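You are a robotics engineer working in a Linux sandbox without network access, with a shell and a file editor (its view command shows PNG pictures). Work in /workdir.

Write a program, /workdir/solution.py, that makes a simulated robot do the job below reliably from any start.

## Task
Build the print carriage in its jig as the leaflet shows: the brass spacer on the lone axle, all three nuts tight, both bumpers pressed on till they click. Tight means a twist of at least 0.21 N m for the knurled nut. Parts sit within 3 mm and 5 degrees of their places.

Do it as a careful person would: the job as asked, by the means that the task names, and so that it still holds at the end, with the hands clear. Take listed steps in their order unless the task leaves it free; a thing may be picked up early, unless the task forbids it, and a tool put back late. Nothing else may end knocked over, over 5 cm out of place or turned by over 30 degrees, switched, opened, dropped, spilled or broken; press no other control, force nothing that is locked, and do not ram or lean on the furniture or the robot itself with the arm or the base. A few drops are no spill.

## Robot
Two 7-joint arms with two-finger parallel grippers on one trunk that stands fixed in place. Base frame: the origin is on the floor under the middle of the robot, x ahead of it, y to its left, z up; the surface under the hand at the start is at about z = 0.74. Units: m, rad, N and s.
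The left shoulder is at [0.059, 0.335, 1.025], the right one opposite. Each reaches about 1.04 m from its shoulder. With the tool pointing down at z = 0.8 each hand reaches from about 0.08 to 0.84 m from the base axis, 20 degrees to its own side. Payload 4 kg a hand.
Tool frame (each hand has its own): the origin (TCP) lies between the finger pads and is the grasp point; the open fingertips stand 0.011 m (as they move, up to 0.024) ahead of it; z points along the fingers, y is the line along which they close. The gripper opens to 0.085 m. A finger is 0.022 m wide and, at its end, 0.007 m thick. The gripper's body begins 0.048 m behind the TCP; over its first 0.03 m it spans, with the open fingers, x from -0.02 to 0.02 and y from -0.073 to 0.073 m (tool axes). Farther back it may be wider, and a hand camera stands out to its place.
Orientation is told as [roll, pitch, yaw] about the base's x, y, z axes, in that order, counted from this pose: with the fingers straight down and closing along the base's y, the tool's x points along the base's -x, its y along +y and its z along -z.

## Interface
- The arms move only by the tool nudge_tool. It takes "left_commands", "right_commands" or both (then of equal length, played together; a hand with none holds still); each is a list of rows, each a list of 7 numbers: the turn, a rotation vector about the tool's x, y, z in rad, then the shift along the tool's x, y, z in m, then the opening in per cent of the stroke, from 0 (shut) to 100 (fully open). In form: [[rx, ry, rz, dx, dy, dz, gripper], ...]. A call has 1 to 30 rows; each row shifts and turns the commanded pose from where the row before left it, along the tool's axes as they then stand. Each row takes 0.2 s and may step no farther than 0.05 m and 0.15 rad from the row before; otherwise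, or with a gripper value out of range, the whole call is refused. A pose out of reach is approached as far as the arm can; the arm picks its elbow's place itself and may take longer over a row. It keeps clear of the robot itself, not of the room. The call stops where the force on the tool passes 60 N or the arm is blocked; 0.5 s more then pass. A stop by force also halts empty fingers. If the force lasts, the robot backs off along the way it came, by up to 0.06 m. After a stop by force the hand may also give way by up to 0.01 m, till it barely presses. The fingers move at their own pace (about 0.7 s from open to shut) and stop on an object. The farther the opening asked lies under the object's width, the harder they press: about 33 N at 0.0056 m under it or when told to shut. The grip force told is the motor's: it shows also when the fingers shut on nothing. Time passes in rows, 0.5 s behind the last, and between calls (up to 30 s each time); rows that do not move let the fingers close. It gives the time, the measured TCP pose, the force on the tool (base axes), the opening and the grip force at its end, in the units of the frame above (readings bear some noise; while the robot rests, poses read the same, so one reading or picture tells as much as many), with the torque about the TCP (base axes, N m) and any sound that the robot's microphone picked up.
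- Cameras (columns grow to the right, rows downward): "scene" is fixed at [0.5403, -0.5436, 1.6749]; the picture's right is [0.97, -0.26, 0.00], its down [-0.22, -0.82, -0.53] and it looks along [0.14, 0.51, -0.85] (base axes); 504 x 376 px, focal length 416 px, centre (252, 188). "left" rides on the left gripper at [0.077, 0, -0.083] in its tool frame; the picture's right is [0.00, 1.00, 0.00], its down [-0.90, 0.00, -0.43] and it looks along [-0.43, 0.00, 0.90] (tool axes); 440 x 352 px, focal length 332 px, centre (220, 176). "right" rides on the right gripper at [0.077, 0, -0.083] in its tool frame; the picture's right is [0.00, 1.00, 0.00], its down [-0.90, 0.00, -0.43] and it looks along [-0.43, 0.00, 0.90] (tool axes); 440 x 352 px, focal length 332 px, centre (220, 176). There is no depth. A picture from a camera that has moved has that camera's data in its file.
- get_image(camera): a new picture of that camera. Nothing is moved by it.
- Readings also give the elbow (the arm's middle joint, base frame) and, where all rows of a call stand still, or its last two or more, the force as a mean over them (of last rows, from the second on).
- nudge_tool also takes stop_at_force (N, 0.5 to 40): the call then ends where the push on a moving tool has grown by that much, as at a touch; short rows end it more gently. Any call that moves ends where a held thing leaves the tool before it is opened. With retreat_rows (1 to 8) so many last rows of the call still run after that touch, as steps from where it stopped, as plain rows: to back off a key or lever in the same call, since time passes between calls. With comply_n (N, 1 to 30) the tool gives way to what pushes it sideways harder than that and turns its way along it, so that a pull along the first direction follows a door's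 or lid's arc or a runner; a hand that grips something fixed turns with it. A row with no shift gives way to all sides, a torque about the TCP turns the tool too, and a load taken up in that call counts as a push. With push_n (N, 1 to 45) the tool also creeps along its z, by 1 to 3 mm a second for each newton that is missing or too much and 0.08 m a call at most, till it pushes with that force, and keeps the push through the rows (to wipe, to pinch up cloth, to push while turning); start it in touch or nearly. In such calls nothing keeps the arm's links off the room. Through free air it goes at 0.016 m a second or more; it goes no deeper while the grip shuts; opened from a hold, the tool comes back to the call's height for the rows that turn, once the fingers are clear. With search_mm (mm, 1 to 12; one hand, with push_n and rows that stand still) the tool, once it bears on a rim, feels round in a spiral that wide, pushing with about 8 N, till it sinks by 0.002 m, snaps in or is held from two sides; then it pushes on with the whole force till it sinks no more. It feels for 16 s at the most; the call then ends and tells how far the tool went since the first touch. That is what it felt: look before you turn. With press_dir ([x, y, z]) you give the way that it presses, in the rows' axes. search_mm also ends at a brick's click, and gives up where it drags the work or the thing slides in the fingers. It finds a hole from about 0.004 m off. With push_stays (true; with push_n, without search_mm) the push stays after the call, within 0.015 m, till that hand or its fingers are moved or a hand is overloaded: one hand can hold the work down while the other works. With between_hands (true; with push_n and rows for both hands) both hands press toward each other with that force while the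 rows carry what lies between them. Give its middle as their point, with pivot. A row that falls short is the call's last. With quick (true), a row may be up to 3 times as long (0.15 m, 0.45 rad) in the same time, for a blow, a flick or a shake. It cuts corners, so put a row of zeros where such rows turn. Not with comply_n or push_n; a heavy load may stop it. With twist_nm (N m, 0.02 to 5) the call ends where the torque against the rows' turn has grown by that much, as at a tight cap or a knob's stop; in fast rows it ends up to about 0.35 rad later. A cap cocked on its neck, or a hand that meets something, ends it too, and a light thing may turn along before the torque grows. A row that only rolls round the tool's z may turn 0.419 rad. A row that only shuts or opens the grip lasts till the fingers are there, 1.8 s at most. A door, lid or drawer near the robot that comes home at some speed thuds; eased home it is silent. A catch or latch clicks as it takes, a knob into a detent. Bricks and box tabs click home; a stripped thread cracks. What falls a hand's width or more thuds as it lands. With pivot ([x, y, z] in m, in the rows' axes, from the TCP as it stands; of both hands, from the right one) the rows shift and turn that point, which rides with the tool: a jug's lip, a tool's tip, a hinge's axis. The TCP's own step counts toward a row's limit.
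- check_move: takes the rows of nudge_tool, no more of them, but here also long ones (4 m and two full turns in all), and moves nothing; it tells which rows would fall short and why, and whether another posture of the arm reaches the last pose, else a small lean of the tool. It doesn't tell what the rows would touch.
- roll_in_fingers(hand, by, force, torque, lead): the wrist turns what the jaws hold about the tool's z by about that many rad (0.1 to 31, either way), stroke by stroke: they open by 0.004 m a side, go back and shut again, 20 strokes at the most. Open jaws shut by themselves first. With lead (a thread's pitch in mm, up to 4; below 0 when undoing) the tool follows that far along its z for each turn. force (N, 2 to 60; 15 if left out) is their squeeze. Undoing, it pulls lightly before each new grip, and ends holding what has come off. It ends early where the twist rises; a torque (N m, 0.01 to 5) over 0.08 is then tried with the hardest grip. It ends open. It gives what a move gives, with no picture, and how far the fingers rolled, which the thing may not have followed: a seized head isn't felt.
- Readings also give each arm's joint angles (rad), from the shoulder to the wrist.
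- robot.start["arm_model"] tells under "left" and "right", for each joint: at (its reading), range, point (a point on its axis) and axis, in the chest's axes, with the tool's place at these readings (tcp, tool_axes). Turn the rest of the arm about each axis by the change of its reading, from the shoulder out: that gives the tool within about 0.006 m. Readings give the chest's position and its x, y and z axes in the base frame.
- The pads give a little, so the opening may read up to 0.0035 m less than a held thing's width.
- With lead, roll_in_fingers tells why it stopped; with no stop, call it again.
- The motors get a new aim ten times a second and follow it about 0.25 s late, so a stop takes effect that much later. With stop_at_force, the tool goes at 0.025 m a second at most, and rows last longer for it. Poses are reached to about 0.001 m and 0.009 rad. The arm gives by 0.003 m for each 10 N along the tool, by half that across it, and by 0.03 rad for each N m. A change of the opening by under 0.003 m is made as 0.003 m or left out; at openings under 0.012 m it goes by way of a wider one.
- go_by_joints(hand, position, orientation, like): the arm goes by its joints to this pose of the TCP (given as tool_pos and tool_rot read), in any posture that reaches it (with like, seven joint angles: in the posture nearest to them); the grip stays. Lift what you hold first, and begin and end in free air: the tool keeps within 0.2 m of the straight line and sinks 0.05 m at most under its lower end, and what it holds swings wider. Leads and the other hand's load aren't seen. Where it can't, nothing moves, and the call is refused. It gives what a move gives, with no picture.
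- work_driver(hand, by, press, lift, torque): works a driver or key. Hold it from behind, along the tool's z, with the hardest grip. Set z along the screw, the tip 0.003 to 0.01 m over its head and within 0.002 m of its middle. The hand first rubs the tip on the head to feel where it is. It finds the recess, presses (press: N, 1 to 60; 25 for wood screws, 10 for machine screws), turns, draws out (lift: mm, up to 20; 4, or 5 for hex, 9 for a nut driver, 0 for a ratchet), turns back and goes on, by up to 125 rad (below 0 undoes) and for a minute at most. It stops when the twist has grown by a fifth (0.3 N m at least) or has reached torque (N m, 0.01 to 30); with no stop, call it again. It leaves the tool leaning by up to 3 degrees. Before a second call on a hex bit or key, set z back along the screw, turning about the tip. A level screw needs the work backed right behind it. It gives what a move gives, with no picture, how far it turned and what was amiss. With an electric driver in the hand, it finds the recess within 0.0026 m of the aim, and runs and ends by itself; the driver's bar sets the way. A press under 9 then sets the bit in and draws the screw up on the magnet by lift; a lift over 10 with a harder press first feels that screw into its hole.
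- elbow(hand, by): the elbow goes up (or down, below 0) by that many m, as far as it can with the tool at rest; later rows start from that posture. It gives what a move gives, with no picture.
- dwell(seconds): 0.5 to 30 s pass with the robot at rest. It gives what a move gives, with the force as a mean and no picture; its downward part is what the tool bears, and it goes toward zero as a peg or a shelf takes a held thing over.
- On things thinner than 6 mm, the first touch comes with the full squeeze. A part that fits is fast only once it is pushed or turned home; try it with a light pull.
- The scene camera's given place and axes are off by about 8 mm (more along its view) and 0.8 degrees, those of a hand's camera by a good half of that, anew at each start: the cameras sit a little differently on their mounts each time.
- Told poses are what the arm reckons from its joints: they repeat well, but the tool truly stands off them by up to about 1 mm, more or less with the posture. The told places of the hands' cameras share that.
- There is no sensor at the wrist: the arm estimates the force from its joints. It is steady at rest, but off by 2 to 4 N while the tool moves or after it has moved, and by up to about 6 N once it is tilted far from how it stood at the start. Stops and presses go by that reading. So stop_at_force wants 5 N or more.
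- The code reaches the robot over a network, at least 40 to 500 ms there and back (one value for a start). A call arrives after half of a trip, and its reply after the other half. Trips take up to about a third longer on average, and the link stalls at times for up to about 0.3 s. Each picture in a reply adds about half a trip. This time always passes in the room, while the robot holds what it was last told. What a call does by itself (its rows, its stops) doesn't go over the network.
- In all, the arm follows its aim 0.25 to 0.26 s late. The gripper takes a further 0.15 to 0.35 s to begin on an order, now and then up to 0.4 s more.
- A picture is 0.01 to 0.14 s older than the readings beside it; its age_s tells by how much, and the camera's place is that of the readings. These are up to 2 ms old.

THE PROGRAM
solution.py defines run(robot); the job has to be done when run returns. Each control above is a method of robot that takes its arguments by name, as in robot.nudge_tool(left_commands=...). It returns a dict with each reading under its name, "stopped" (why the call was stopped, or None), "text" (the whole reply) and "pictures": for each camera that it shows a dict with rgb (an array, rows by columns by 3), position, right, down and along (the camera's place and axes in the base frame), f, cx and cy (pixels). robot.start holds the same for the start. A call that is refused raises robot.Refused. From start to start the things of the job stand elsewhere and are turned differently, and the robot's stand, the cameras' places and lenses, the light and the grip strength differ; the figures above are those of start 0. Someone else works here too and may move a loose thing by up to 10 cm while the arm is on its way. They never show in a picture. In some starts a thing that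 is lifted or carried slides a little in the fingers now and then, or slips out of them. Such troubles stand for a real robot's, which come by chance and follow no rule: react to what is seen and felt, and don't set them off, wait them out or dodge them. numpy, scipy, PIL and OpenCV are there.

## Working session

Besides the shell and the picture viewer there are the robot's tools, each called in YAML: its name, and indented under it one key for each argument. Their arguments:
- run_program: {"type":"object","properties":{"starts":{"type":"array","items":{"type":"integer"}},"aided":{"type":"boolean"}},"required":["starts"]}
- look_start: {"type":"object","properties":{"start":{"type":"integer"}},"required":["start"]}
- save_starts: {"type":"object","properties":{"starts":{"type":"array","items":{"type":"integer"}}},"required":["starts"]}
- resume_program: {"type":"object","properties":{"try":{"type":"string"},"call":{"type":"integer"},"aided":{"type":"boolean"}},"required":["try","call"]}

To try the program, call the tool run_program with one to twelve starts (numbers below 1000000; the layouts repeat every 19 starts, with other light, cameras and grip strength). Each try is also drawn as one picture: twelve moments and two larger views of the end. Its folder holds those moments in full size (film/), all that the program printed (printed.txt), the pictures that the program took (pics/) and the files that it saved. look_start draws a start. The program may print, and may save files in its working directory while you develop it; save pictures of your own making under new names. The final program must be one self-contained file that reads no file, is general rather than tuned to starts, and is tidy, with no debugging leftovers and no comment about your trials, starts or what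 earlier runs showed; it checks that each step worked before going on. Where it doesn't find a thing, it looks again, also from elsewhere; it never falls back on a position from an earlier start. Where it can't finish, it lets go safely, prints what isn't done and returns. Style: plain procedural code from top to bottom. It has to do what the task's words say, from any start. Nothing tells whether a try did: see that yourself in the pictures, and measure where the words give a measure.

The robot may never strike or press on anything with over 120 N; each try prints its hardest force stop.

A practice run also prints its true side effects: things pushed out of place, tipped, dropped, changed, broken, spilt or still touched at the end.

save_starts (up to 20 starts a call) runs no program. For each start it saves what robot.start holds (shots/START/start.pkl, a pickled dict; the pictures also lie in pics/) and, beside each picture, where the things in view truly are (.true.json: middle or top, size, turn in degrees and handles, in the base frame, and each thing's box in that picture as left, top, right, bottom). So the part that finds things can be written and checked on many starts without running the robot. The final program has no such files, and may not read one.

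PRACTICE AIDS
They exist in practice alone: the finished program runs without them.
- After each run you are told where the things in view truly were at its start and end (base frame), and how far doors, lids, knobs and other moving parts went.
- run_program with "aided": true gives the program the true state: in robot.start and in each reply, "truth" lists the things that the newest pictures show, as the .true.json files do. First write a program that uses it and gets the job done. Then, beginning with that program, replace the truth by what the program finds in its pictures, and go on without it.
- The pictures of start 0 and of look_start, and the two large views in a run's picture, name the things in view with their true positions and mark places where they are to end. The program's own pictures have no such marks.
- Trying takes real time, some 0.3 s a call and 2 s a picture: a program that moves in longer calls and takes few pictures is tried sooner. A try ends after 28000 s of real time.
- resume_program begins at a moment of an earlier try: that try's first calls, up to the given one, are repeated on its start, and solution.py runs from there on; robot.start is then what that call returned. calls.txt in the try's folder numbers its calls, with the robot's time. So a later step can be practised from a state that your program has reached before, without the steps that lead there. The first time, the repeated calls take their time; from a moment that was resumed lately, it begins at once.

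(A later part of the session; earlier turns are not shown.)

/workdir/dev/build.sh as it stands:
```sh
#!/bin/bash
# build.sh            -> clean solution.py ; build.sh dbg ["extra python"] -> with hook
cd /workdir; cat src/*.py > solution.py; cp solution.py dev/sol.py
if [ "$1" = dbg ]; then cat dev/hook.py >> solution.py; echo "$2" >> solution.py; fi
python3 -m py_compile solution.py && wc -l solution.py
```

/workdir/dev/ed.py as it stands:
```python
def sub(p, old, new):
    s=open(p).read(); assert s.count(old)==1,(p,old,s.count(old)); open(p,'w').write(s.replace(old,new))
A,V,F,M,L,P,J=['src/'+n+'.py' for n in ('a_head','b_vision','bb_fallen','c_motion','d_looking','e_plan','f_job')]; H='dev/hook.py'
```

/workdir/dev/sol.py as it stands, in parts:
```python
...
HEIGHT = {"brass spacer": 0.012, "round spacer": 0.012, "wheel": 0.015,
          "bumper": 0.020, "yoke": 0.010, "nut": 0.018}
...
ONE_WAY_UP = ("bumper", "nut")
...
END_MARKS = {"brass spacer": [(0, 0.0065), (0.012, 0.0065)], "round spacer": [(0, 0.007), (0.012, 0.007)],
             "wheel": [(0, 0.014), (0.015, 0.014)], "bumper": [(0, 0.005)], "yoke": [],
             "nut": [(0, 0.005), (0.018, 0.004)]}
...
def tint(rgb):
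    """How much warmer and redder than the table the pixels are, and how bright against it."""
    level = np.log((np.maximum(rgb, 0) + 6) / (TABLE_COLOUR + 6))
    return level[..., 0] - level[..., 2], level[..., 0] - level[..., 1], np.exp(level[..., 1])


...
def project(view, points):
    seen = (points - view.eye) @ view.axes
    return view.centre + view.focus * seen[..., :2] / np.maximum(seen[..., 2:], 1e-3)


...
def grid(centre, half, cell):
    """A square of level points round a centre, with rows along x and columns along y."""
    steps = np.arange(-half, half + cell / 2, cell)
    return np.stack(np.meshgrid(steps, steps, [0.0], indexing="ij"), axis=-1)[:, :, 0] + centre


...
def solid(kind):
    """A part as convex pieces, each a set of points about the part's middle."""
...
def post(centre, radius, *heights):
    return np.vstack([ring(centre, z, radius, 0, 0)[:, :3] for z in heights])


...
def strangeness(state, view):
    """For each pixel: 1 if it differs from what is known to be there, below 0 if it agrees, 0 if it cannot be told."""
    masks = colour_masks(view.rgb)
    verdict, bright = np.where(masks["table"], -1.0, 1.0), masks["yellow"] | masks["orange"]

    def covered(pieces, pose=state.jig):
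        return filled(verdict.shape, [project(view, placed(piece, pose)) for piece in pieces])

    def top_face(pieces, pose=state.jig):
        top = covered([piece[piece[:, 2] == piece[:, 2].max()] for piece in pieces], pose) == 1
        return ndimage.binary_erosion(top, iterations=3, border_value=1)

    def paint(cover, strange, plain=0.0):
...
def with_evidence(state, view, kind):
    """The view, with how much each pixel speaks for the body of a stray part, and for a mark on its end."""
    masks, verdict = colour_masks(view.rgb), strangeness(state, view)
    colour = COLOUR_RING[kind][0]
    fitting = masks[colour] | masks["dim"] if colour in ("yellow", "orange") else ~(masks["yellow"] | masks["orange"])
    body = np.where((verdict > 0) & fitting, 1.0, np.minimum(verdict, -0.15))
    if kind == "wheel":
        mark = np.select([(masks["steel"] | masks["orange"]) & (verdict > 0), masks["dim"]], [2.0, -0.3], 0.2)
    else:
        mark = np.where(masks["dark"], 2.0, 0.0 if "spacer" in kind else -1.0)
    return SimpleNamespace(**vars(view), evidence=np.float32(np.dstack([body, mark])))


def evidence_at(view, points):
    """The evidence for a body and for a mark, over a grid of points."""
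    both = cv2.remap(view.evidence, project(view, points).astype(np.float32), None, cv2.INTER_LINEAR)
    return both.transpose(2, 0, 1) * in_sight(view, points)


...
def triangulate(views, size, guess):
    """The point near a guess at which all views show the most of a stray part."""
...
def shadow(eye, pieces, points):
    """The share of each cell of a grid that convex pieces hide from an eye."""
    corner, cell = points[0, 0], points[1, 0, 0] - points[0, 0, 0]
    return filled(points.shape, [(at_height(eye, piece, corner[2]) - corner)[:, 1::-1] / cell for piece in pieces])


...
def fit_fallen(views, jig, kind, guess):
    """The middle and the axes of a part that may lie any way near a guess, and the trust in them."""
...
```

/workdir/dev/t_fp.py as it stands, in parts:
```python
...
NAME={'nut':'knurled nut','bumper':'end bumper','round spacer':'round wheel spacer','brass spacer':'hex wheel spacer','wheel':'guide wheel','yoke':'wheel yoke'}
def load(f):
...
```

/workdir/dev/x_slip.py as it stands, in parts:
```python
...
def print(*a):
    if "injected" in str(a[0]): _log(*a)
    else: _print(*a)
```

```bash
cd /workdir && cat dev/t_fp.py; ls runs/028_start71 | head -50; cat dev/hook.py
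```

```text
# offline refit of fallen_N.pkl files; overlay in /tmp/m.png (raw+model | evidence) x 3 views
import sys,pickle,time,os; sys.path.insert(0,'dev')
from sol import *
np.set_printoptions(suppress=True,precision=3)
NAME={'nut':'knurled nut','bumper':'end bumper','round spacer':'round wheel spacer','brass spacer':'hex wheel spacer','wheel':'guide wheel','yoke':'wheel yoke'}
def load(f):
    d=pickle.load(open(f,'rb'))
    d['vs']=[SimpleNamespace(**{k:x for k,x in v.items() if k!='evidence'},rgb=r.astype(np.float32)) for v,r in zip(d['views'],d['rgb'])]
    S=pickle.load(open(os.path.dirname(f)+f"/state_{d['kind'].replace(' ','_')}.pkl",'rb'))
    st=SimpleNamespace(jig=d['known'][0],parts=d['known'][1],fitted=(d['known'][2] if len(d['known'])>2 else []),bumps=[],open_table=d.get('open_table',S['open_table']),missed=None)
    st.ground=d['origin']+grid([0.7,0.7,0],0.7,MAP_CELL) if 'origin' in d else None
    if st.ground is None:
        import re
        l=[l for l in open(os.path.dirname(f)+'/log.txt') if 'FIND_PLATE' in l][0]
        x,y=map(float,re.search(r'\[([^\]]+)\]',l).group(1).split(',')[:2]); st.ground=grid([x,y,TABLE],0.7,MAP_CELL)
    if d['kind']=='nut': st.parts=[p for p in st.parts if p.kind!='yoke' or p.pose[2]>.76]
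    d['state']=st
    return d
def one(f):
    d=load(f); kind=d['kind']; t0=time.time()
    vs=[with_evidence(d['state'],v,kind) for v in d['vs']]
    m,ax,tr=fit_fallen(vs,d['state'].jig,kind,d['guess'])
    T=[t for t in (d['truth'] or []) if np.linalg.norm((np.array(t['centre'])-m)[:2])<.03 and t['name']==NAME[kind]] or [t for t in d['lost'] or [] if np.linalg.norm((np.array(t['centre'])-m)[:2])<.03]
    line=f"{f[5:-4].replace('_start',':').replace('/fallen_',':'):11s} {kind[:6]:6s} {(1000*relative(m,d['state'].jig)).round().astype(int).tolist()} tilt {np.degrees(np.arccos(ax[2,2])):.0f} trust {tr:.2f} "+str([((1000*(m-t['centre'])).round().astype(int).tolist(),t['tilt']) for t in T[:1]])
    ims=[]
    for v in vs:
        p=project(v,m); r=v.focus*(0.1 if kind=='yoke' else 0.035)/np.linalg.norm(m-v.eye)
        M=np.array([[r/80,0,p[0]-r],[0,r/80,p[1]-r]])
        w=lambda a: cv2.warpAffine(a,M,(160,160),flags=cv2.WARP_INVERSE_MAP|cv2.INTER_LINEAR)
        im=w(np.clip(v.rgb[...,::-1],0,255).astype(np.uint8))
        for pc in solid(kind):
            q=(project(v,pc@ax.T+m)-p+r)*80/r
            cv2.polylines(im,[cv2.convexHull(np.int32(q*16))],True,(0,255,0),1,cv2.LINE_AA,4)
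        ims+=[im,cv2.cvtColor(w(np.uint8(127+127*v.evidence[...,0])),cv2.COLOR_GRAY2BGR)]
    return line,np.hstack(ims)
if __name__=='__main__':
    from multiprocessing import Pool
    with Pool(2) as P: R=P.map(one,sys.argv[1:])
    for l,_ in R: print(l)
    cv2.imwrite('/tmp/m.png',np.vstack([im for _,im in R[:9]]))
calls.txt
fallen_1.pkl
fallen_10.pkl
fallen_11.pkl
fallen_12.pkl
fallen_13.pkl
fallen_14.pkl
fallen_15.pkl
fallen_16.pkl
fallen_17.pkl
fallen_18.pkl
fallen_19.pkl
fallen_2.pkl
fallen_20.pkl
fallen_21.pkl
fallen_22.pkl
fallen_23.pkl
fallen_24.pkl
fallen_25.pkl
fallen_26.pkl
fallen_3.pkl
fallen_4.pkl
fallen_5.pkl
fallen_6.pkl
fallen_7.pkl
fallen_8.pkl
fallen_9.pkl
film
film.png
log.txt
pics
printed.txt
solution.py
state_brass_spacer.pkl
state_bumper.pkl
state_nut.pkl
state_round_spacer.pkl
state_wheel.pkl
state_yoke.pkl
stray_1.pkl
stray_10.pkl
stray_11.pkl
stray_12.pkl
stray_13.pkl
stray_14.pkl
stray_15.pkl
stray_16.pkl
stray_17.pkl
stray_2.pkl
stray_3.pkl


# ================================================================ development hook
import builtins as _b, time as _t, pickle as _p, traceback as _tb
_LOG = open("log.txt", "w"); _S = {}
np.set_printoptions(suppress=True, linewidth=200, legacy="1.25")
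def _log(*a):
    _b.print(f"{_S.get('clock', 0):6.1f} #{_S.get('n', 0):<3d}", *a, file=_LOG); _LOG.flush()
def print(*a):
    _log("PRINT", *a); _S["p"] = _S.get("p", 0) + 1
    if _S["p"] < 16 or not str(a[0]).startswith("Trying"): _b.print(f"{_S.get('clock', 0):.0f}", *[str(x).replace("Trying again: ", "")[:110] for x in a])
class _Robot:
    def __init__(self, robot): self._r = robot; self.start = robot.start; self.Refused = robot.Refused
    def __getattr__(self, name):
        def call(**k):
            try: r = getattr(self._r, name)(**k)
            except self.Refused as e:
                _log("REFUSED", name, e); raise
            _S["n"] = _S.get("n", 0) + 1
            if name == "get_image":
                _S["truth"] = r.get("truth"); _S["pic"] = r["pictures"][k["camera"]]; return r
            _S["clock"] = r.get("clock", 0)
            h = k.get("hand") or ("left" if "left_commands" in k else "right")
            opts = {a: b for a, b in k.items() if a in ("stop_at_force", "push_n", "by", "torque")}
            extra = [l for l in r["text"].splitlines() if any(w in l for w in ("heard", "stopped", "went", "rolled", "strokes"))]
            _log("  .", name[:5], h[0], len(k.get(h + "_commands", [])), opts or "", r[h + "_tool_pos"], r[h + "_tool_rot"], "F", r[h + "_wrist_force"], "w", r[h + "_width"], *([r[h + "_elbow"], r[h + "_moment"]] if name[:4] == "roll" else []), *[l[:150] for l in extra])
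            return r
        return call
def _short(x):
    if isinstance(x, np.ndarray): return str(np.round(x, 4).tolist()) if x.size < 8 else "arr"
    if isinstance(x, SimpleNamespace): return "" if hasattr(x, "robot") or hasattr(x, "rgb") else "{" + " ".join(f"{k}={_short(v)}" for k, v in vars(x).items()) + "}"
    if isinstance(x, (list, tuple)): return "(" + ",".join(map(_short, x[:14])) + ")"
    return f"{x:.4g}" if isinstance(x, float) else str(x)
def _wrap(name, args=True):
    f = globals()[name]
    def g(*a, **k):
        t = _t.process_time(); r = f(*a, **k)
        if _tb.extract_stack(limit=2)[0].name in ("spot_parts", "plan_move"): return r
        _log(name.upper(), *([_short(x) for x in a] if args else []), "->", _short(r), f"[{_t.process_time() - t:.1f}s]"); return r
    globals()[name] = g
for _n in ("find_plate", "plan_move", "seen_seated", "resting_pose", "tipping_pose", "bring_over", "search", "strays", "examine", "rescue", "way_to_fetch"): _wrap(_n)
for _n in ("calibrate", "confirm"): _wrap(_n, False)
_locate = locate
def locate(view, kind, guess, within, *a):
    pose, trust = _locate(view, kind, guess, within, *a)
    if _tb.extract_stack(limit=2)[0].name not in ("spot_parts", "calibrate", "<listcomp>", "spot_plate"):
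        _log("locate", kind, "d(mm)", np.round((pose - guess) * 1000, 1).tolist(), f"{trust:.2f}")
    return pose, trust
_with_evidence = with_evidence
def with_evidence(state, view, kind):
    _S.setdefault("raw", []).append(view); _S["raw"] = _S["raw"][-3:]; _S["known"] = (state.jig, list(state.parts), list(state.fitted)); _S["state"] = state
    return _with_evidence(state, view, kind)
def _pack(vs): return dict(rgb=[v.rgb.astype(np.float16) for v in vs], views=[{k: x for k, x in vars(v).items() if k not in ("rgb", "layers")} for v in vs], known=_S["known"], truth=_S["truth"], n=_S["n"], open_table=_S["state"].open_table.copy(), origin=_S["state"].ground[0, 0].copy(), bumps=list(_S["state"].bumps), lost=_S.get("lost"))
_fit_fallen = fit_fallen
def fit_fallen(views, jig, kind, guess):
    r = _fit_fallen(views, jig, kind, guess); _S["f"] = _S.get("f", 0) + 1
    if _S["f"] < 40: _p.dump(dict(**_pack(_S["raw"]), kind=kind, guess=guess, fit=r), open(f"fallen_{_S['f']}.pkl", "wb"))
    _log("  fit", _S["f"], np.round(r[0], 4), f"tilt {np.degrees(np.arccos(r[1][2, 2].clip(-1, 1))):.0f} trust {r[2]:.2f}", [(t["name"][:12], t["centre"], t["yaw"], t["tilt"]) for t in _S["truth"] or [] if np.linalg.norm((np.array(t["centre"]) - r[0])[:2]) < 0.025])
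    return r
_strays = strays
def strays(state, view, kind):
    r = _strays(state, view, kind); _S["s"] = _S.get("s", 0) + 1
    if _S["s"] < 60: _p.dump(dict(**_pack([view]), kind=kind, found=r), open(f"stray_{_S['s']}.pkl", "wb"))
    return r
_do_step = do_step
def do_step(state, kind, seats):
    _log("STEP", kind, [(p.kind[:3], *np.round(p.pose[:2], 3).tolist()) for p in state.parts])
    _p.dump({k: v for k, v in vars(state).items() if k not in ("robot", "ground", "reply")}, open(f"state_{kind.replace(' ', '_')}.pkl", "wb"))
    if kind == _STOP: return seats
    return _do_step(state, kind, seats)
_run = run
def run(robot):
    try: _run(_Robot(robot))
    except Exception:
        _log(_tb.format_exc()); raise
_STOP = None
```

```bash
cd /workdir && export OMP_NUM_THREADS=1 && python3 dev/t_fp.py runs/028_start71/fallen_{21,22,23,24,25,26}.pkl runs/028_start65/fallen_4.pkl; nproc
```

```text
028:71:21   nut    [-122, -101, -13] tilt 48 trust 0.49 [([1, 4, 2], 180)]
028:71:22   nut    [-123, -201, -13] tilt 49 trust 0.51 [([0, 3, 2], 180)]
028:71:23   nut    [-97, -251, -13] tilt 48 trust 0.50 []
028:71:24   nut    [-86, -309, -13] tilt 48 trust 0.50 [([1, 4, 2], 180)]
028:71:25   nut    [-89, -377, -16] tilt 180 trust 0.52 []
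028:71:26   nut    [-135, -71, -16] tilt 180 trust 0.54 [([0, 0, -1], 180)]
028:65:4    nut    [1, -157, -16] tilt 0 trust 0.57 [([0, 0, -1], 180)]
1
```

View /tmp/m.png

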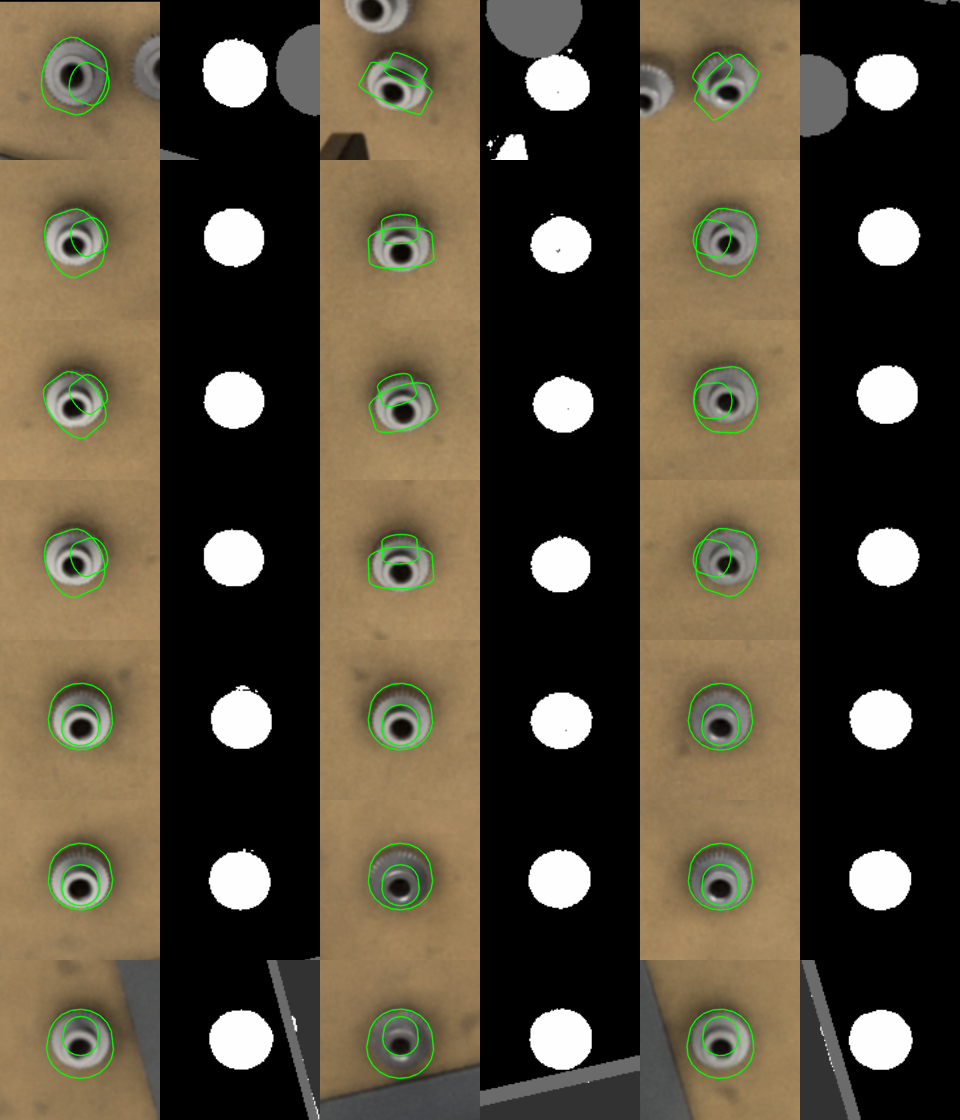

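```bash
cd /workdir && export OMP_NUM_THREADS=1 && cat > /tmp/t1.py <<'E'
import sys; sys.path.insert(0,'dev')
from t_fp import *
for f in sys.argv[1:]:
    d=load(f); kind=d['kind']; vs=[with_evidence(d['state'],v,kind) for v in d['vs']]
    pieces=solid(kind); corners=np.vstack(pieces); size=np.ptp(corners)
    start=triangulate(vs,size,d['guess']); points=grid(start,1.1*size,size/45)
    maps=[evidence_at(v,points) for v in vs]
    T=[t for t in (d['truth'] or []) if np.linalg.norm((np.array(t['centre'])-start)[:2])<.03 and t['name']==NAME[kind]]
    if not T: continue
    c=np.array(T[0]['centre']); print(f,'start-true',(start-c)*1000, c)
    marks=[post((0,0),r,z-HEIGHT[kind]/2) for z,r in END_MARKS[kind]]
    area=sum(shadow(v.eye,[p+start for p in pieces],points).sum() for v in vs)
    for name,ax in (('180',np.diag([1,-1,-1.])),('0',np.eye(3))):
      for dz in (-.002,0,.002):
        m=c+[0,0,dz]; out=[]
        for v,(fb,fm) in zip(vs,maps):
            body=shadow(v.eye,[p@ax.T+m for p in pieces],points)
            shown=[k for k in marks if k[0,2]*((v.eye-m)@ax[:,2]-k[0,2])>0]
            mk=shadow(v.eye,[k@ax.T+m for k in shown],points)
            out.append((body.sum()/area*3,np.maximum(fb,0).sum()/area*3,((body-mk)*fb).sum()/area*3,(mk*fm).sum()/area*3))
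        print(name,dz,np.round(out,2).tolist())
E
python3 /tmp/t1.py runs/028_start71/fallen_{22,26}.pkl runs/028_start65/fallen_4.pkl
```

```text
runs/028_start71/fallen_22.pkl start-true [ 0.762  0.135 -4.   ] [ 0.516 -0.123  0.749]
180 -0.002 [[0.9399999976158142, 0.75, 0.46000000834465027, 0.05999999865889549], [0.9300000071525574, 0.7099999785423279, 0.4000000059604645, 0.07999999821186066], [0.9300000071525574, 0.75, 0.4699999988079071, 0.07000000029802322]]
180 0 [[0.9599999785423279, 0.75, 0.44999998807907104, 0.05000000074505806], [0.9599999785423279, 0.7099999785423279, 0.3799999952316284, 0.07000000029802322], [0.949999988079071, 0.75, 0.44999998807907104, 0.07000000029802322]]
180 0.002 [[0.9800000190734863, 0.75, 0.41999998688697815, 0.05000000074505806], [0.9800000190734863, 0.7099999785423279, 0.3499999940395355, 0.07000000029802322], [0.9700000286102295, 0.75, 0.4300000071525574, 0.05999999865889549]]
0 -0.002 [[1.0299999713897705, 0.75, 0.4300000071525574, 0.10000000149011612], [1.0199999809265137, 0.7099999785423279, 0.36000001430511475, 0.11999999731779099], [1.0199999809265137, 0.75, 0.4300000071525574, 0.10999999940395355]]
0 0 [[1.0499999523162842, 0.75, 0.4000000059604645, 0.09000000357627869], [1.0499999523162842, 0.7099999785423279, 0.33000001311302185, 0.10999999940395355], [1.0399999618530273, 0.75, 0.4000000059604645, 0.10000000149011612]]
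0 0.002 [[1.0800000429153442, 0.75, 0.3499999940395355, 0.07000000029802322], [1.0700000524520874, 0.7099999785423279, 0.30000001192092896, 0.07999999821186066], [1.0700000524520874, 0.75, 0.36000001430511475, 0.07000000029802322]]
runs/028_start71/fallen_26.pkl start-true [ 0.933  0.082 -4.   ] [0.504 0.01  0.749]
180 -0.002 [[0.9300000071525574, 0.7400000095367432, 0.4399999976158142, 0.07999999821186066], [0.9300000071525574, 0.7400000095367432, 0.46000000834465027, 0.07000000029802322], [0.9300000071525574, 0.7599999904632568, 0.5, 0.07999999821186066]]
180 0 [[0.949999988079071, 0.7400000095367432, 0.4399999976158142, 0.07999999821186066], [0.949999988079071, 0.7400000095367432, 0.4399999976158142, 0.07000000029802322], [0.949999988079071, 0.7599999904632568, 0.47999998927116394, 0.07000000029802322]]
180 0.002 [[0.9800000190734863, 0.7400000095367432, 0.41999998688697815, 0.07999999821186066], [0.9800000190734863, 0.7400000095367432, 0.4099999964237213, 0.05000000074505806], [0.9700000286102295, 0.7599999904632568, 0.44999998807907104, 0.05999999865889549]]
0 -0.002 [[1.0299999713897705, 0.7400000095367432, 0.41999998688697815, 0.10999999940395355], [1.0299999713897705, 0.7400000095367432, 0.4099999964237213, 0.10999999940395355], [1.0199999809265137, 0.7599999904632568, 0.44999998807907104, 0.11999999731779099]]
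0 0 [[1.0499999523162842, 0.7400000095367432, 0.38999998569488525, 0.11999999731779099], [1.0499999523162842, 0.7400000095367432, 0.3799999952316284, 0.09000000357627869], [1.0499999523162842, 0.7599999904632568, 0.41999998688697815, 0.10000000149011612]]
0 0.002 [[1.0800000429153442, 0.7400000095367432, 0.36000001430511475, 0.10000000149011612], [1.0800000429153442, 0.7400000095367432, 0.33000001311302185, 0.05999999865889549], [1.0800000429153442, 0.7599999904632568, 0.3700000047683716, 0.07000000029802322]]
runs/028_start65/fallen_4.pkl start-true [-0.644  1.218 -4.   ] [ 0.591 -0.027  0.749]
180 -0.002 [[0.9300000071525574, 0.7900000214576721, 0.5299999713897705, 0.03999999910593033], [0.9300000071525574, 0.7799999713897705, 0.5199999809265137, 0.029999999329447746], [0.9300000071525574, 0.7799999713897705, 0.5099999904632568, 0.03999999910593033]]
180 0 [[0.9599999785423279, 0.7900000214576721, 0.5099999904632568, 0.029999999329447746], [0.949999988079071, 0.7799999713897705, 0.5199999809265137, 0.029999999329447746], [0.949999988079071, 0.7799999713897705, 0.5099999904632568, 0.03999999910593033]]
180 0.002 [[0.9800000190734863, 0.7900000214576721, 0.47999998927116394, 0.029999999329447746], [0.9700000286102295, 0.7799999713897705, 0.5, 0.019999999552965164], [0.9700000286102295, 0.7799999713897705, 0.49000000953674316, 0.03999999910593033]]
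0 -0.002 [[1.0299999713897705, 0.7900000214576721, 0.47999998927116394, 0.07999999821186066], [1.0199999809265137, 0.7799999713897705, 0.5199999809265137, 0.07999999821186066], [1.0199999809265137, 0.7799999713897705, 0.49000000953674316, 0.07999999821186066]]
0 0 [[1.0499999523162842, 0.7900000214576721, 0.4399999976158142, 0.07000000029802322], [1.0499999523162842, 0.7799999713897705, 0.5099999904632568, 0.05999999865889549], [1.0499999523162842, 0.7799999713897705, 0.46000000834465027, 0.07999999821186066]]
0 0.002 [[1.0800000429153442, 0.7900000214576721, 0.3799999952316284, 0.03999999910593033], [1.0700000524520874, 0.7799999713897705, 0.47999998927116394, 0.03999999910593033], [1.0800000429153442, 0.7799999713897705, 0.41999998688697815, 0.07000000029802322]]
```

```bash
cd /workdir && export OMP_NUM_THREADS=1 && cat > /tmp/t2.py <<'E'
import sys,glob; sys.path.insert(0,'dev')
from t_fp import *
rows=[]
for f in sorted(glob.glob('runs/0*/fallen_*.pkl')):
    try: d=pickle.load(open(f,'rb'))
    except Exception: continue
    if 'fit' not in d: continue
    m=d['fit'][0]
    T=[t for t in (d['truth'] or []) if np.linalg.norm((np.array(t['centre'])-m)[:2])<.02 and t['name']==NAME[d['kind']]]
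    if T: rows.append((d['kind'],f,T[0]['tilt'],T[0]['yaw'],T[0]['centre'],round(float(np.degrees(np.arccos(np.clip(d['fit'][1][2,2],-1,1))))),round(float(d['fit'][2]),2)))
pickle.dump(rows,open('/tmp/fallen_index.pkl','wb'))
import collections
print(collections.Counter(r[0] for r in rows))
for r in rows:
    if r[0]=='nut': print(r[1][5:].replace('_start',':').replace('/fallen_',':')[:-4],r[2],r[4][2],'fit',r[5],r[6],end=' | ')
E
python3 /tmp/t2.py
```

```text
Counter({'nut': 89, 'wheel': 47, 'bumper': 39, 'yoke': 36, 'round spacer': 22, 'brass spacer': 17})
017:11:1 90 0.754 fit 89 0.66 | 017:42:1 180 0.749 fit 23 0.52 | 017:42:10 180 0.749 fit 25 0.52 | 017:42:11 180 0.749 fit 24 0.51 | 017:42:14 180 0.749 fit 25 0.51 | 017:42:15 180 0.749 fit 24 0.52 | 017:42:16 180 0.749 fit 24 0.51 | 017:42:17 180 0.749 fit 24 0.51 | 017:42:18 180 0.749 fit 23 0.51 | 017:42:21 180 0.749 fit 24 0.51 | 017:42:23 180 0.749 fit 23 0.52 | 017:42:25 180 0.749 fit 22 0.51 | 017:42:26 180 0.749 fit 23 0.51 | 017:42:3 180 0.749 fit 23 0.52 | 017:42:6 180 0.749 fit 22 0.51 | 017:42:8 180 0.749 fit 24 0.51 | 017:42:9 180 0.749 fit 24 0.52 | 017:46:10 180 0.749 fit 25 0.58 | 017:46:11 180 0.749 fit 23 0.58 | 017:46:13 180 0.749 fit 23 0.58 | 017:46:15 180 0.749 fit 24 0.58 | 017:46:17 180 0.749 fit 24 0.57 | 017:46:20 180 0.749 fit 24 0.58 | 017:46:21 180 0.749 fit 24 0.57 | 017:46:22 180 0.749 fit 25 0.59 | 017:46:24 180 0.749 fit 24 0.58 | 017:46:27 180 0.749 fit 24 0.58 | 017:46:28 180 0.749 fit 25 0.58 | 017:46:29 180 0.749 fit 25 0.59 | 017:46:3 180 0.749 fit 24 0.58 | 017:46:4 180 0.749 fit 23 0.59 | 017:46:5 180 0.749 fit 24 0.57 | 017:46:6 180 0.749 fit 24 0.59 | 017:46:7 180 0.749 fit 24 0.58 | 017:46:8 180 0.749 fit 24 0.57 | 017:46:9 180 0.749 fit 25 0.57 | 018:49:6 180 0.749 fit 180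 0.61 | 018:49:7 180 0.749 fit 180 0.6 | 018:55:11 0 0.821 fit 104 0.16 | 018:55:13 0 0.821 fit 119 0.19 | 018:55:15 0 0.821 fit 102 0.15 | 018:55:20 0 0.821 fit 6 0.24 | 018:55:21 0 0.821 fit 111 0.0 | 018:55:23 0 0.821 fit 101 0.2 | 018:55:26 48 0.752 fit 64 0.44 | 018:55:27 0 0.82 fit 122 0.12 | 018:55:29 0 0.821 fit 7 0.24 | 018:55:30 0 0.82 fit 87 0.11 | 018:55:31 0 0.82 fit 90 0.09 | 018:55:32 0 0.821 fit 96 0.3 | 018:55:34 0 0.82 fit 120 0.1 | 018:55:35 0 0.82 fit 115 0.06 | 018:55:38 0 0.82 fit 98 0.13 | 018:55:39 0 0.821 fit 116 0.15 | 018:55:7 0 0.821 fit 92 0.16 | 024:57:12 0 0.821 fit 90 0.19 | 024:57:13 0 0.821 fit 90 0.14 | 024:57:14 0 0.821 fit 90 0.13 | 024:57:19 0 0.821 fit 90 0.19 | 024:58:11 0 0.821 fit 90 0.23 | 024:58:12 90 0.754 fit 90 0.45 | 024:58:14 90 0.754 fit 94 0.39 | 024:59:11 90 0.778 fit 96 0.34 | 024:59:12 90 0.754 fit 90 0.38 | 024:59:13 125 0.763 fit 89 -0.03 | 024:59:14 125 0.763 fit 86 -0.06 | 024:59:17 125 0.763 fit 91 0.07 | 024:60:6 165 0.752 fit 46 0.55 | 024:60:7 90 0.778 fit 90 0.39 | 024:60:9 90 0.754 fit 90 0.41 | 024:63:8 0 0.755 fit 8 0.51 | 024:64:10 90 0.778 fit 90 0.33 | 024:64:11 180 0.749 fit 180 0.55 | 028:65:4 180 0.749 fit 0 0.57 | 028:65:5 180 0.749 fit 180 0.54 | 028:65:6 180 0.749 fit 180 0.53 | 028:65:7 180 0.749 fit 180 0.52 | 028:66:10 180 0.749 fit 48 0.49 | 028:66:11 180 0.749 fit 48 0.51 | 028:66:12 180 0.749 fit 180 0.51 | 028:66:9 180 0.749 fit 48 0.51 | 028:68:5 90 0.754 fit 90 0.41 | 028:69:6 0 0.749 fit 1 0.55 | 028:71:18 180 0.773 fit 0 0.56 | 028:71:21 180 0.749 fit 48 0.49 | 028:71:22 180 0.749 fit 49 0.51 | 028:71:24 180 0.749 fit 48 0.5 | 028:71:26 180 0.749 fit 180 0.54 | 028:72:4 0 0.755 fit 3 0.74 | 
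```

```bash
cd /workdir && export OMP_NUM_THREADS=1 && cat > /tmp/t3.py <<'E'
import sys,glob; sys.path.insert(0,'dev')
from t_fp import *
ims=[]
for f in ['runs/024_start58/fallen_12.pkl','runs/028_start68/fallen_5.pkl','runs/028_start71/fallen_26.pkl']:
    d=pickle.load(open(f,'rb'))
    vs=[SimpleNamespace(**{k:x for k,x in v.items() if k!='evidence'},rgb=r.astype(np.float32)) for v,r in zip(d['views'],d['rgb'])]
    m,ax,_=d['fit']; row=[]
    for v in vs:
        p=project(v,m); r=v.focus*0.022/np.linalg.norm(m-v.eye)
        M=np.array([[r/150,0,p[0]-r],[0,r/150,p[1]-r]])
        im=cv2.warpAffine(np.clip(v.rgb[...,::-1],0,255).astype(np.uint8),M,(300,300),flags=cv2.WARP_INVERSE_MAP|cv2.INTER_CUBIC)
        for pc in solid('nut'):
            q=(project(v,pc@ax.T+m)-p+r)*150/r
            cv2.polylines(im,[cv2.convexHull(np.int32(q*16))],True,(0,255,0),1,cv2.LINE_AA,4)
        row.append(im)
    ims.append(np.hstack(row))
cv2.imwrite('/tmp/m.png',np.vstack(ims))
E
python3 /tmp/t3.py
```

```text
(no output)
```

View /tmp/m.png

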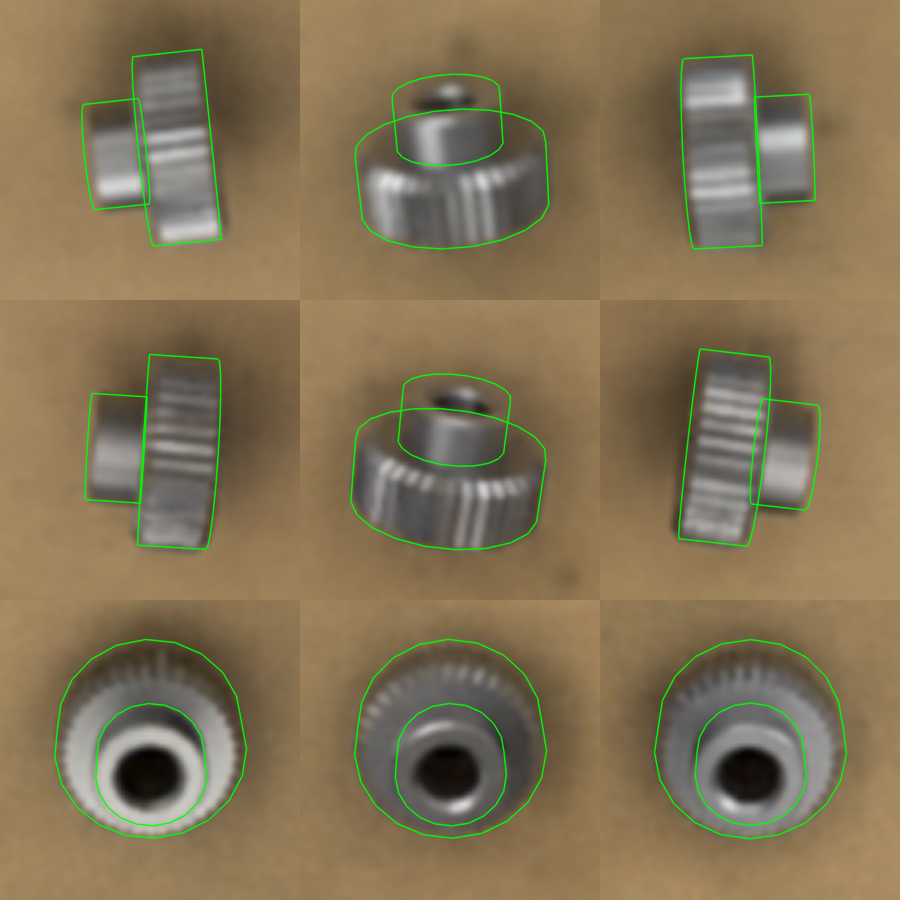

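```bash
cd /workdir && export OMP_NUM_THREADS=1 && cat > dev/t_all.py <<'E'
# refit all stored fallen parts with known truth; usage: t_all.py tag  (uses dev/sol.py) ; t_all.py cmp tagA tagB
import sys,glob; sys.path.insert(0,'dev')
from t_fp import *
if sys.argv[1]=='cmp':
    R=[pickle.load(open(f'/tmp/all_{t}.pkl','rb')) for t in sys.argv[2:]]
    def terr(k,r): 
        e=abs(r['tilt']-r['true'])
        return e if k in ONE_WAY_UP else min(e,abs(180-r['tilt']-r['true']))
    for k in sorted({r['kind'] for r in R[0].values()}):
        for t,RR in zip(sys.argv[2:],R):
            rs=[r for r in RR.values() if r['kind']==k]
            print(f"{k:13s}{t:8s} n {len(rs)} tilt>20: {sum(terr(k,r)>20 for r in rs)} xy>3mm: {sum(np.hypot(*r['d'][:2])>3 for r in rs)} med xy {np.median([np.hypot(*r['d'][:2]) for r in rs]):.1f} med z {np.median([r['d'][2] for r in rs]):.1f} trust<.19: {sum(r['trust']<.19 for r in rs)} med {np.median([r['trust'] for r in rs]):.2f}")
    for f in R[0]:
        a=[RR[f] for RR in R]; bad=[terr(r['kind'],r)>20 or np.hypot(*r['d'][:2])>3 or r['trust']<.19 for r in a]
        if len(set(bad))>1: print(f[5:-4].replace('_start',':').replace('/fallen_',':'),a[0]['kind'],a[0]['true'],[(round(r['tilt']),r['d'].round().astype(int).tolist(),round(float(r['trust']),2)) for r in a])
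    sys.exit()
rows=pickle.load(open('/tmp/fallen_index.pkl','rb')); out={}; seen=[]
for kind,f,tilt,yaw,c,_,_ in rows:
    if f<'runs/018' or (kind=='nut' and c[2]>.8): continue
    key=(f.split('/')[1],kind,tuple(c))
    if key in seen: continue
    seen.append(key)
    try: d=load(f); vs=[with_evidence(d['state'],v,kind) for v in d['vs']]
    except Exception as e: continue
    m,ax,tr=fit_fallen(vs,d['state'].jig,kind,d['guess'])
    out[f]=dict(kind=kind,true=tilt,tilt=np.degrees(np.arccos(np.clip(ax[2,2],-1,1))),d=1000*(m-c),trust=tr)
pickle.dump(out,open(f'/tmp/all_{sys.argv[1]}.pkl','wb')); print(len(out))
E
cp -r src src_v5; time python3 dev/t_all.py base
```

```text
128
real	1m50.681s
user	1m49.223s
sys	0m1.307s
```

```bash
cd /workdir && export OMP_NUM_THREADS=1 && python3 - <<'E'
import sys; sys.path.insert(0,'dev')
from ed import *
sub(F,'''    verdict, bright = np.where(masks["table"], -1.0, 1.0), masks["yellow"] | masks["orange"]
''','''    bare = np.interp(tint(view.rgb)[2], [0.6, 0.85], [-0.15, -1.0])     # steel mirrors the table, but dimly
    verdict, bright = np.where(masks["table"], bare, 1.0), masks["yellow"] | masks["orange"]
''')
E
dev/build.sh && python3 dev/t_all.py soft && python3 dev/t_all.py cmp base soft
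```

```text
1572 solution.py
128
brass spacer base     n 14 tilt>20: 0 xy>3mm: 0 med xy 0.8 med z -0.4 trust<.19: 0 med 0.86
brass spacer soft     n 14 tilt>20: 0 xy>3mm: 0 med xy 0.8 med z -0.5 trust<.19: 0 med 0.86
bumper       base     n 29 tilt>20: 0 xy>3mm: 0 med xy 0.6 med z -0.1 trust<.19: 0 med 0.92
bumper       soft     n 29 tilt>20: 1 xy>3mm: 0 med xy 0.7 med z -0.2 trust<.19: 0 med 0.92
nut          base     n 30 tilt>20: 10 xy>3mm: 7 med xy 0.8 med z -0.8 trust<.19: 0 med 0.51
nut          soft     n 30 tilt>20: 3 xy>3mm: 1 med xy 0.9 med z -0.9 trust<.19: 0 med 0.62
round spacer base     n 18 tilt>20: 0 xy>3mm: 0 med xy 0.9 med z -0.1 trust<.19: 0 med 0.57
round spacer soft     n 18 tilt>20: 0 xy>3mm: 0 med xy 0.8 med z -0.1 trust<.19: 0 med 0.57
wheel        base     n 19 tilt>20: 0 xy>3mm: 0 med xy 1.3 med z -0.8 trust<.19: 0 med 0.70
wheel        soft     n 19 tilt>20: 0 xy>3mm: 0 med xy 1.4 med z -0.8 trust<.19: 0 med 0.70
yoke         base     n 18 tilt>20: 1 xy>3mm: 6 med xy 2.7 med z -0.8 trust<.19: 0 med 0.95
yoke         soft     n 18 tilt>20: 1 xy>3mm: 5 med xy 2.7 med z -0.8 trust<.19: 0 med 0.95
028:65:4 nut 180 [(0, [0, 0, -1], 0.57), (180, [0, 1, -1], 0.67)]
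028:66:10 nut 180 [(48, [0, -4, 2], 0.49), (180, [0, 0, -1], 0.61)]
028:66:11 nut 180 [(48, [3, -4, 2], 0.51), (180, [1, 0, -1], 0.63)]
028:66:9 nut 180 [(48, [0, -4, 2], 0.51), (179, [0, 0, -1], 0.62)]
028:68:2 bumper 90 [(90, [-1, -1, 0], 0.89), (0, [-1, 0, 0], 0.91)]
028:69:5 yoke 6 [(4, [3, 0, -2], 1.13), (5, [3, -1, -2], 1.13)]
028:71:21 nut 180 [(48, [1, 4, 2], 0.49), (179, [-1, 1, -1], 0.55)]
028:71:22 nut 180 [(49, [0, 3, 2], 0.51), (180, [0, 1, -1], 0.63)]
028:71:24 nut 180 [(48, [1, 4, 2], 0.5), (180, [0, 1, -1], 0.62)]
```

```bash
cd /workdir && export OMP_NUM_THREADS=1 && python3 - <<'E'
import sys; sys.path.insert(0,'dev')
from ed import *
sub(F,'''    bare = np.interp(tint(view.rgb)[2], [0.6, 0.85], [-0.15, -1.0])     # steel mirrors the table, but dimly
    verdict, bright = np.where(masks["table"], bare, 1.0), masks["yellow"] | masks["orange"]
''','''    verdict, bright = np.where(masks["table"], -1.0, 1.0), masks["yellow"] | masks["orange"]
''')
sub(F,'''    body = np.where((verdict > 0) & fitting, 1.0, np.minimum(verdict, -0.15))
''','''    if kind == "nut":       # its flanks mirror the table, though dimly
        verdict = np.maximum(verdict, np.where(masks["table"], np.interp(tint(view.rgb)[2], [0.6, 0.85], [0, -1]), -1))
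    body = np.where((verdict > 0) & fitting, 1.0, np.minimum(verdict, -0.15))
''')
E
dev/build.sh && python3 dev/t_all.py soft2 && python3 dev/t_all.py cmp base soft2 | grep nut; python3 - <<'E'
import pickle,numpy as np
R=pickle.load(open('/tmp/all_soft2.pkl','rb'))
for f,r in R.items():
    if r['kind']=='nut' and abs(r['tilt']-r['true'])>20: print(f,r)
E
```

```text
1573 solution.py
128
nut          base     n 30 tilt>20: 10 xy>3mm: 7 med xy 0.8 med z -0.8 trust<.19: 0 med 0.51
nut          soft2    n 30 tilt>20: 3 xy>3mm: 1 med xy 1.0 med z -0.9 trust<.19: 0 med 0.62
028:65:4 nut 180 [(0, [0, 0, -1], 0.57), (180, [0, 1, -1], 0.67)]
028:66:10 nut 180 [(48, [0, -4, 2], 0.49), (180, [0, 0, -1], 0.62)]
028:66:11 nut 180 [(48, [3, -4, 2], 0.51), (180, [1, 1, -1], 0.64)]
028:66:9 nut 180 [(48, [0, -4, 2], 0.51), (180, [0, 0, -1], 0.64)]
028:71:21 nut 180 [(48, [1, 4, 2], 0.49), (180, [-1, 1, -1], 0.58)]
028:71:22 nut 180 [(49, [0, 3, 2], 0.51), (180, [0, 1, -1], 0.64)]
028:71:24 nut 180 [(48, [1, 4, 2], 0.5), (180, [0, 1, -1], 0.62)]
runs/024_start59/fallen_13.pkl {'kind': 'nut', 'true': 125, 'tilt': np.float64(79.85431192064907), 'd': array([-0.2648942 ,  2.09147262, -4.1603953 ]), 'trust': np.float64(0.45283578007243974)}
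runs/024_start60/fallen_6.pkl {'kind': 'nut', 'true': 165, 'tilt': np.float64(45.46630862415775), 'd': array([ 0.63839063,  3.65910526, -1.16337859]), 'trust': np.float64(0.5420239036627671)}
runs/028_start71/fallen_18.pkl {'kind': 'nut', 'true': 180, 'tilt': np.float64(0.3956771269026056), 'd': array([ 0.07276266, -0.0395163 , -0.87823215]), 'trust': np.float64(0.5584088623531873)}
```

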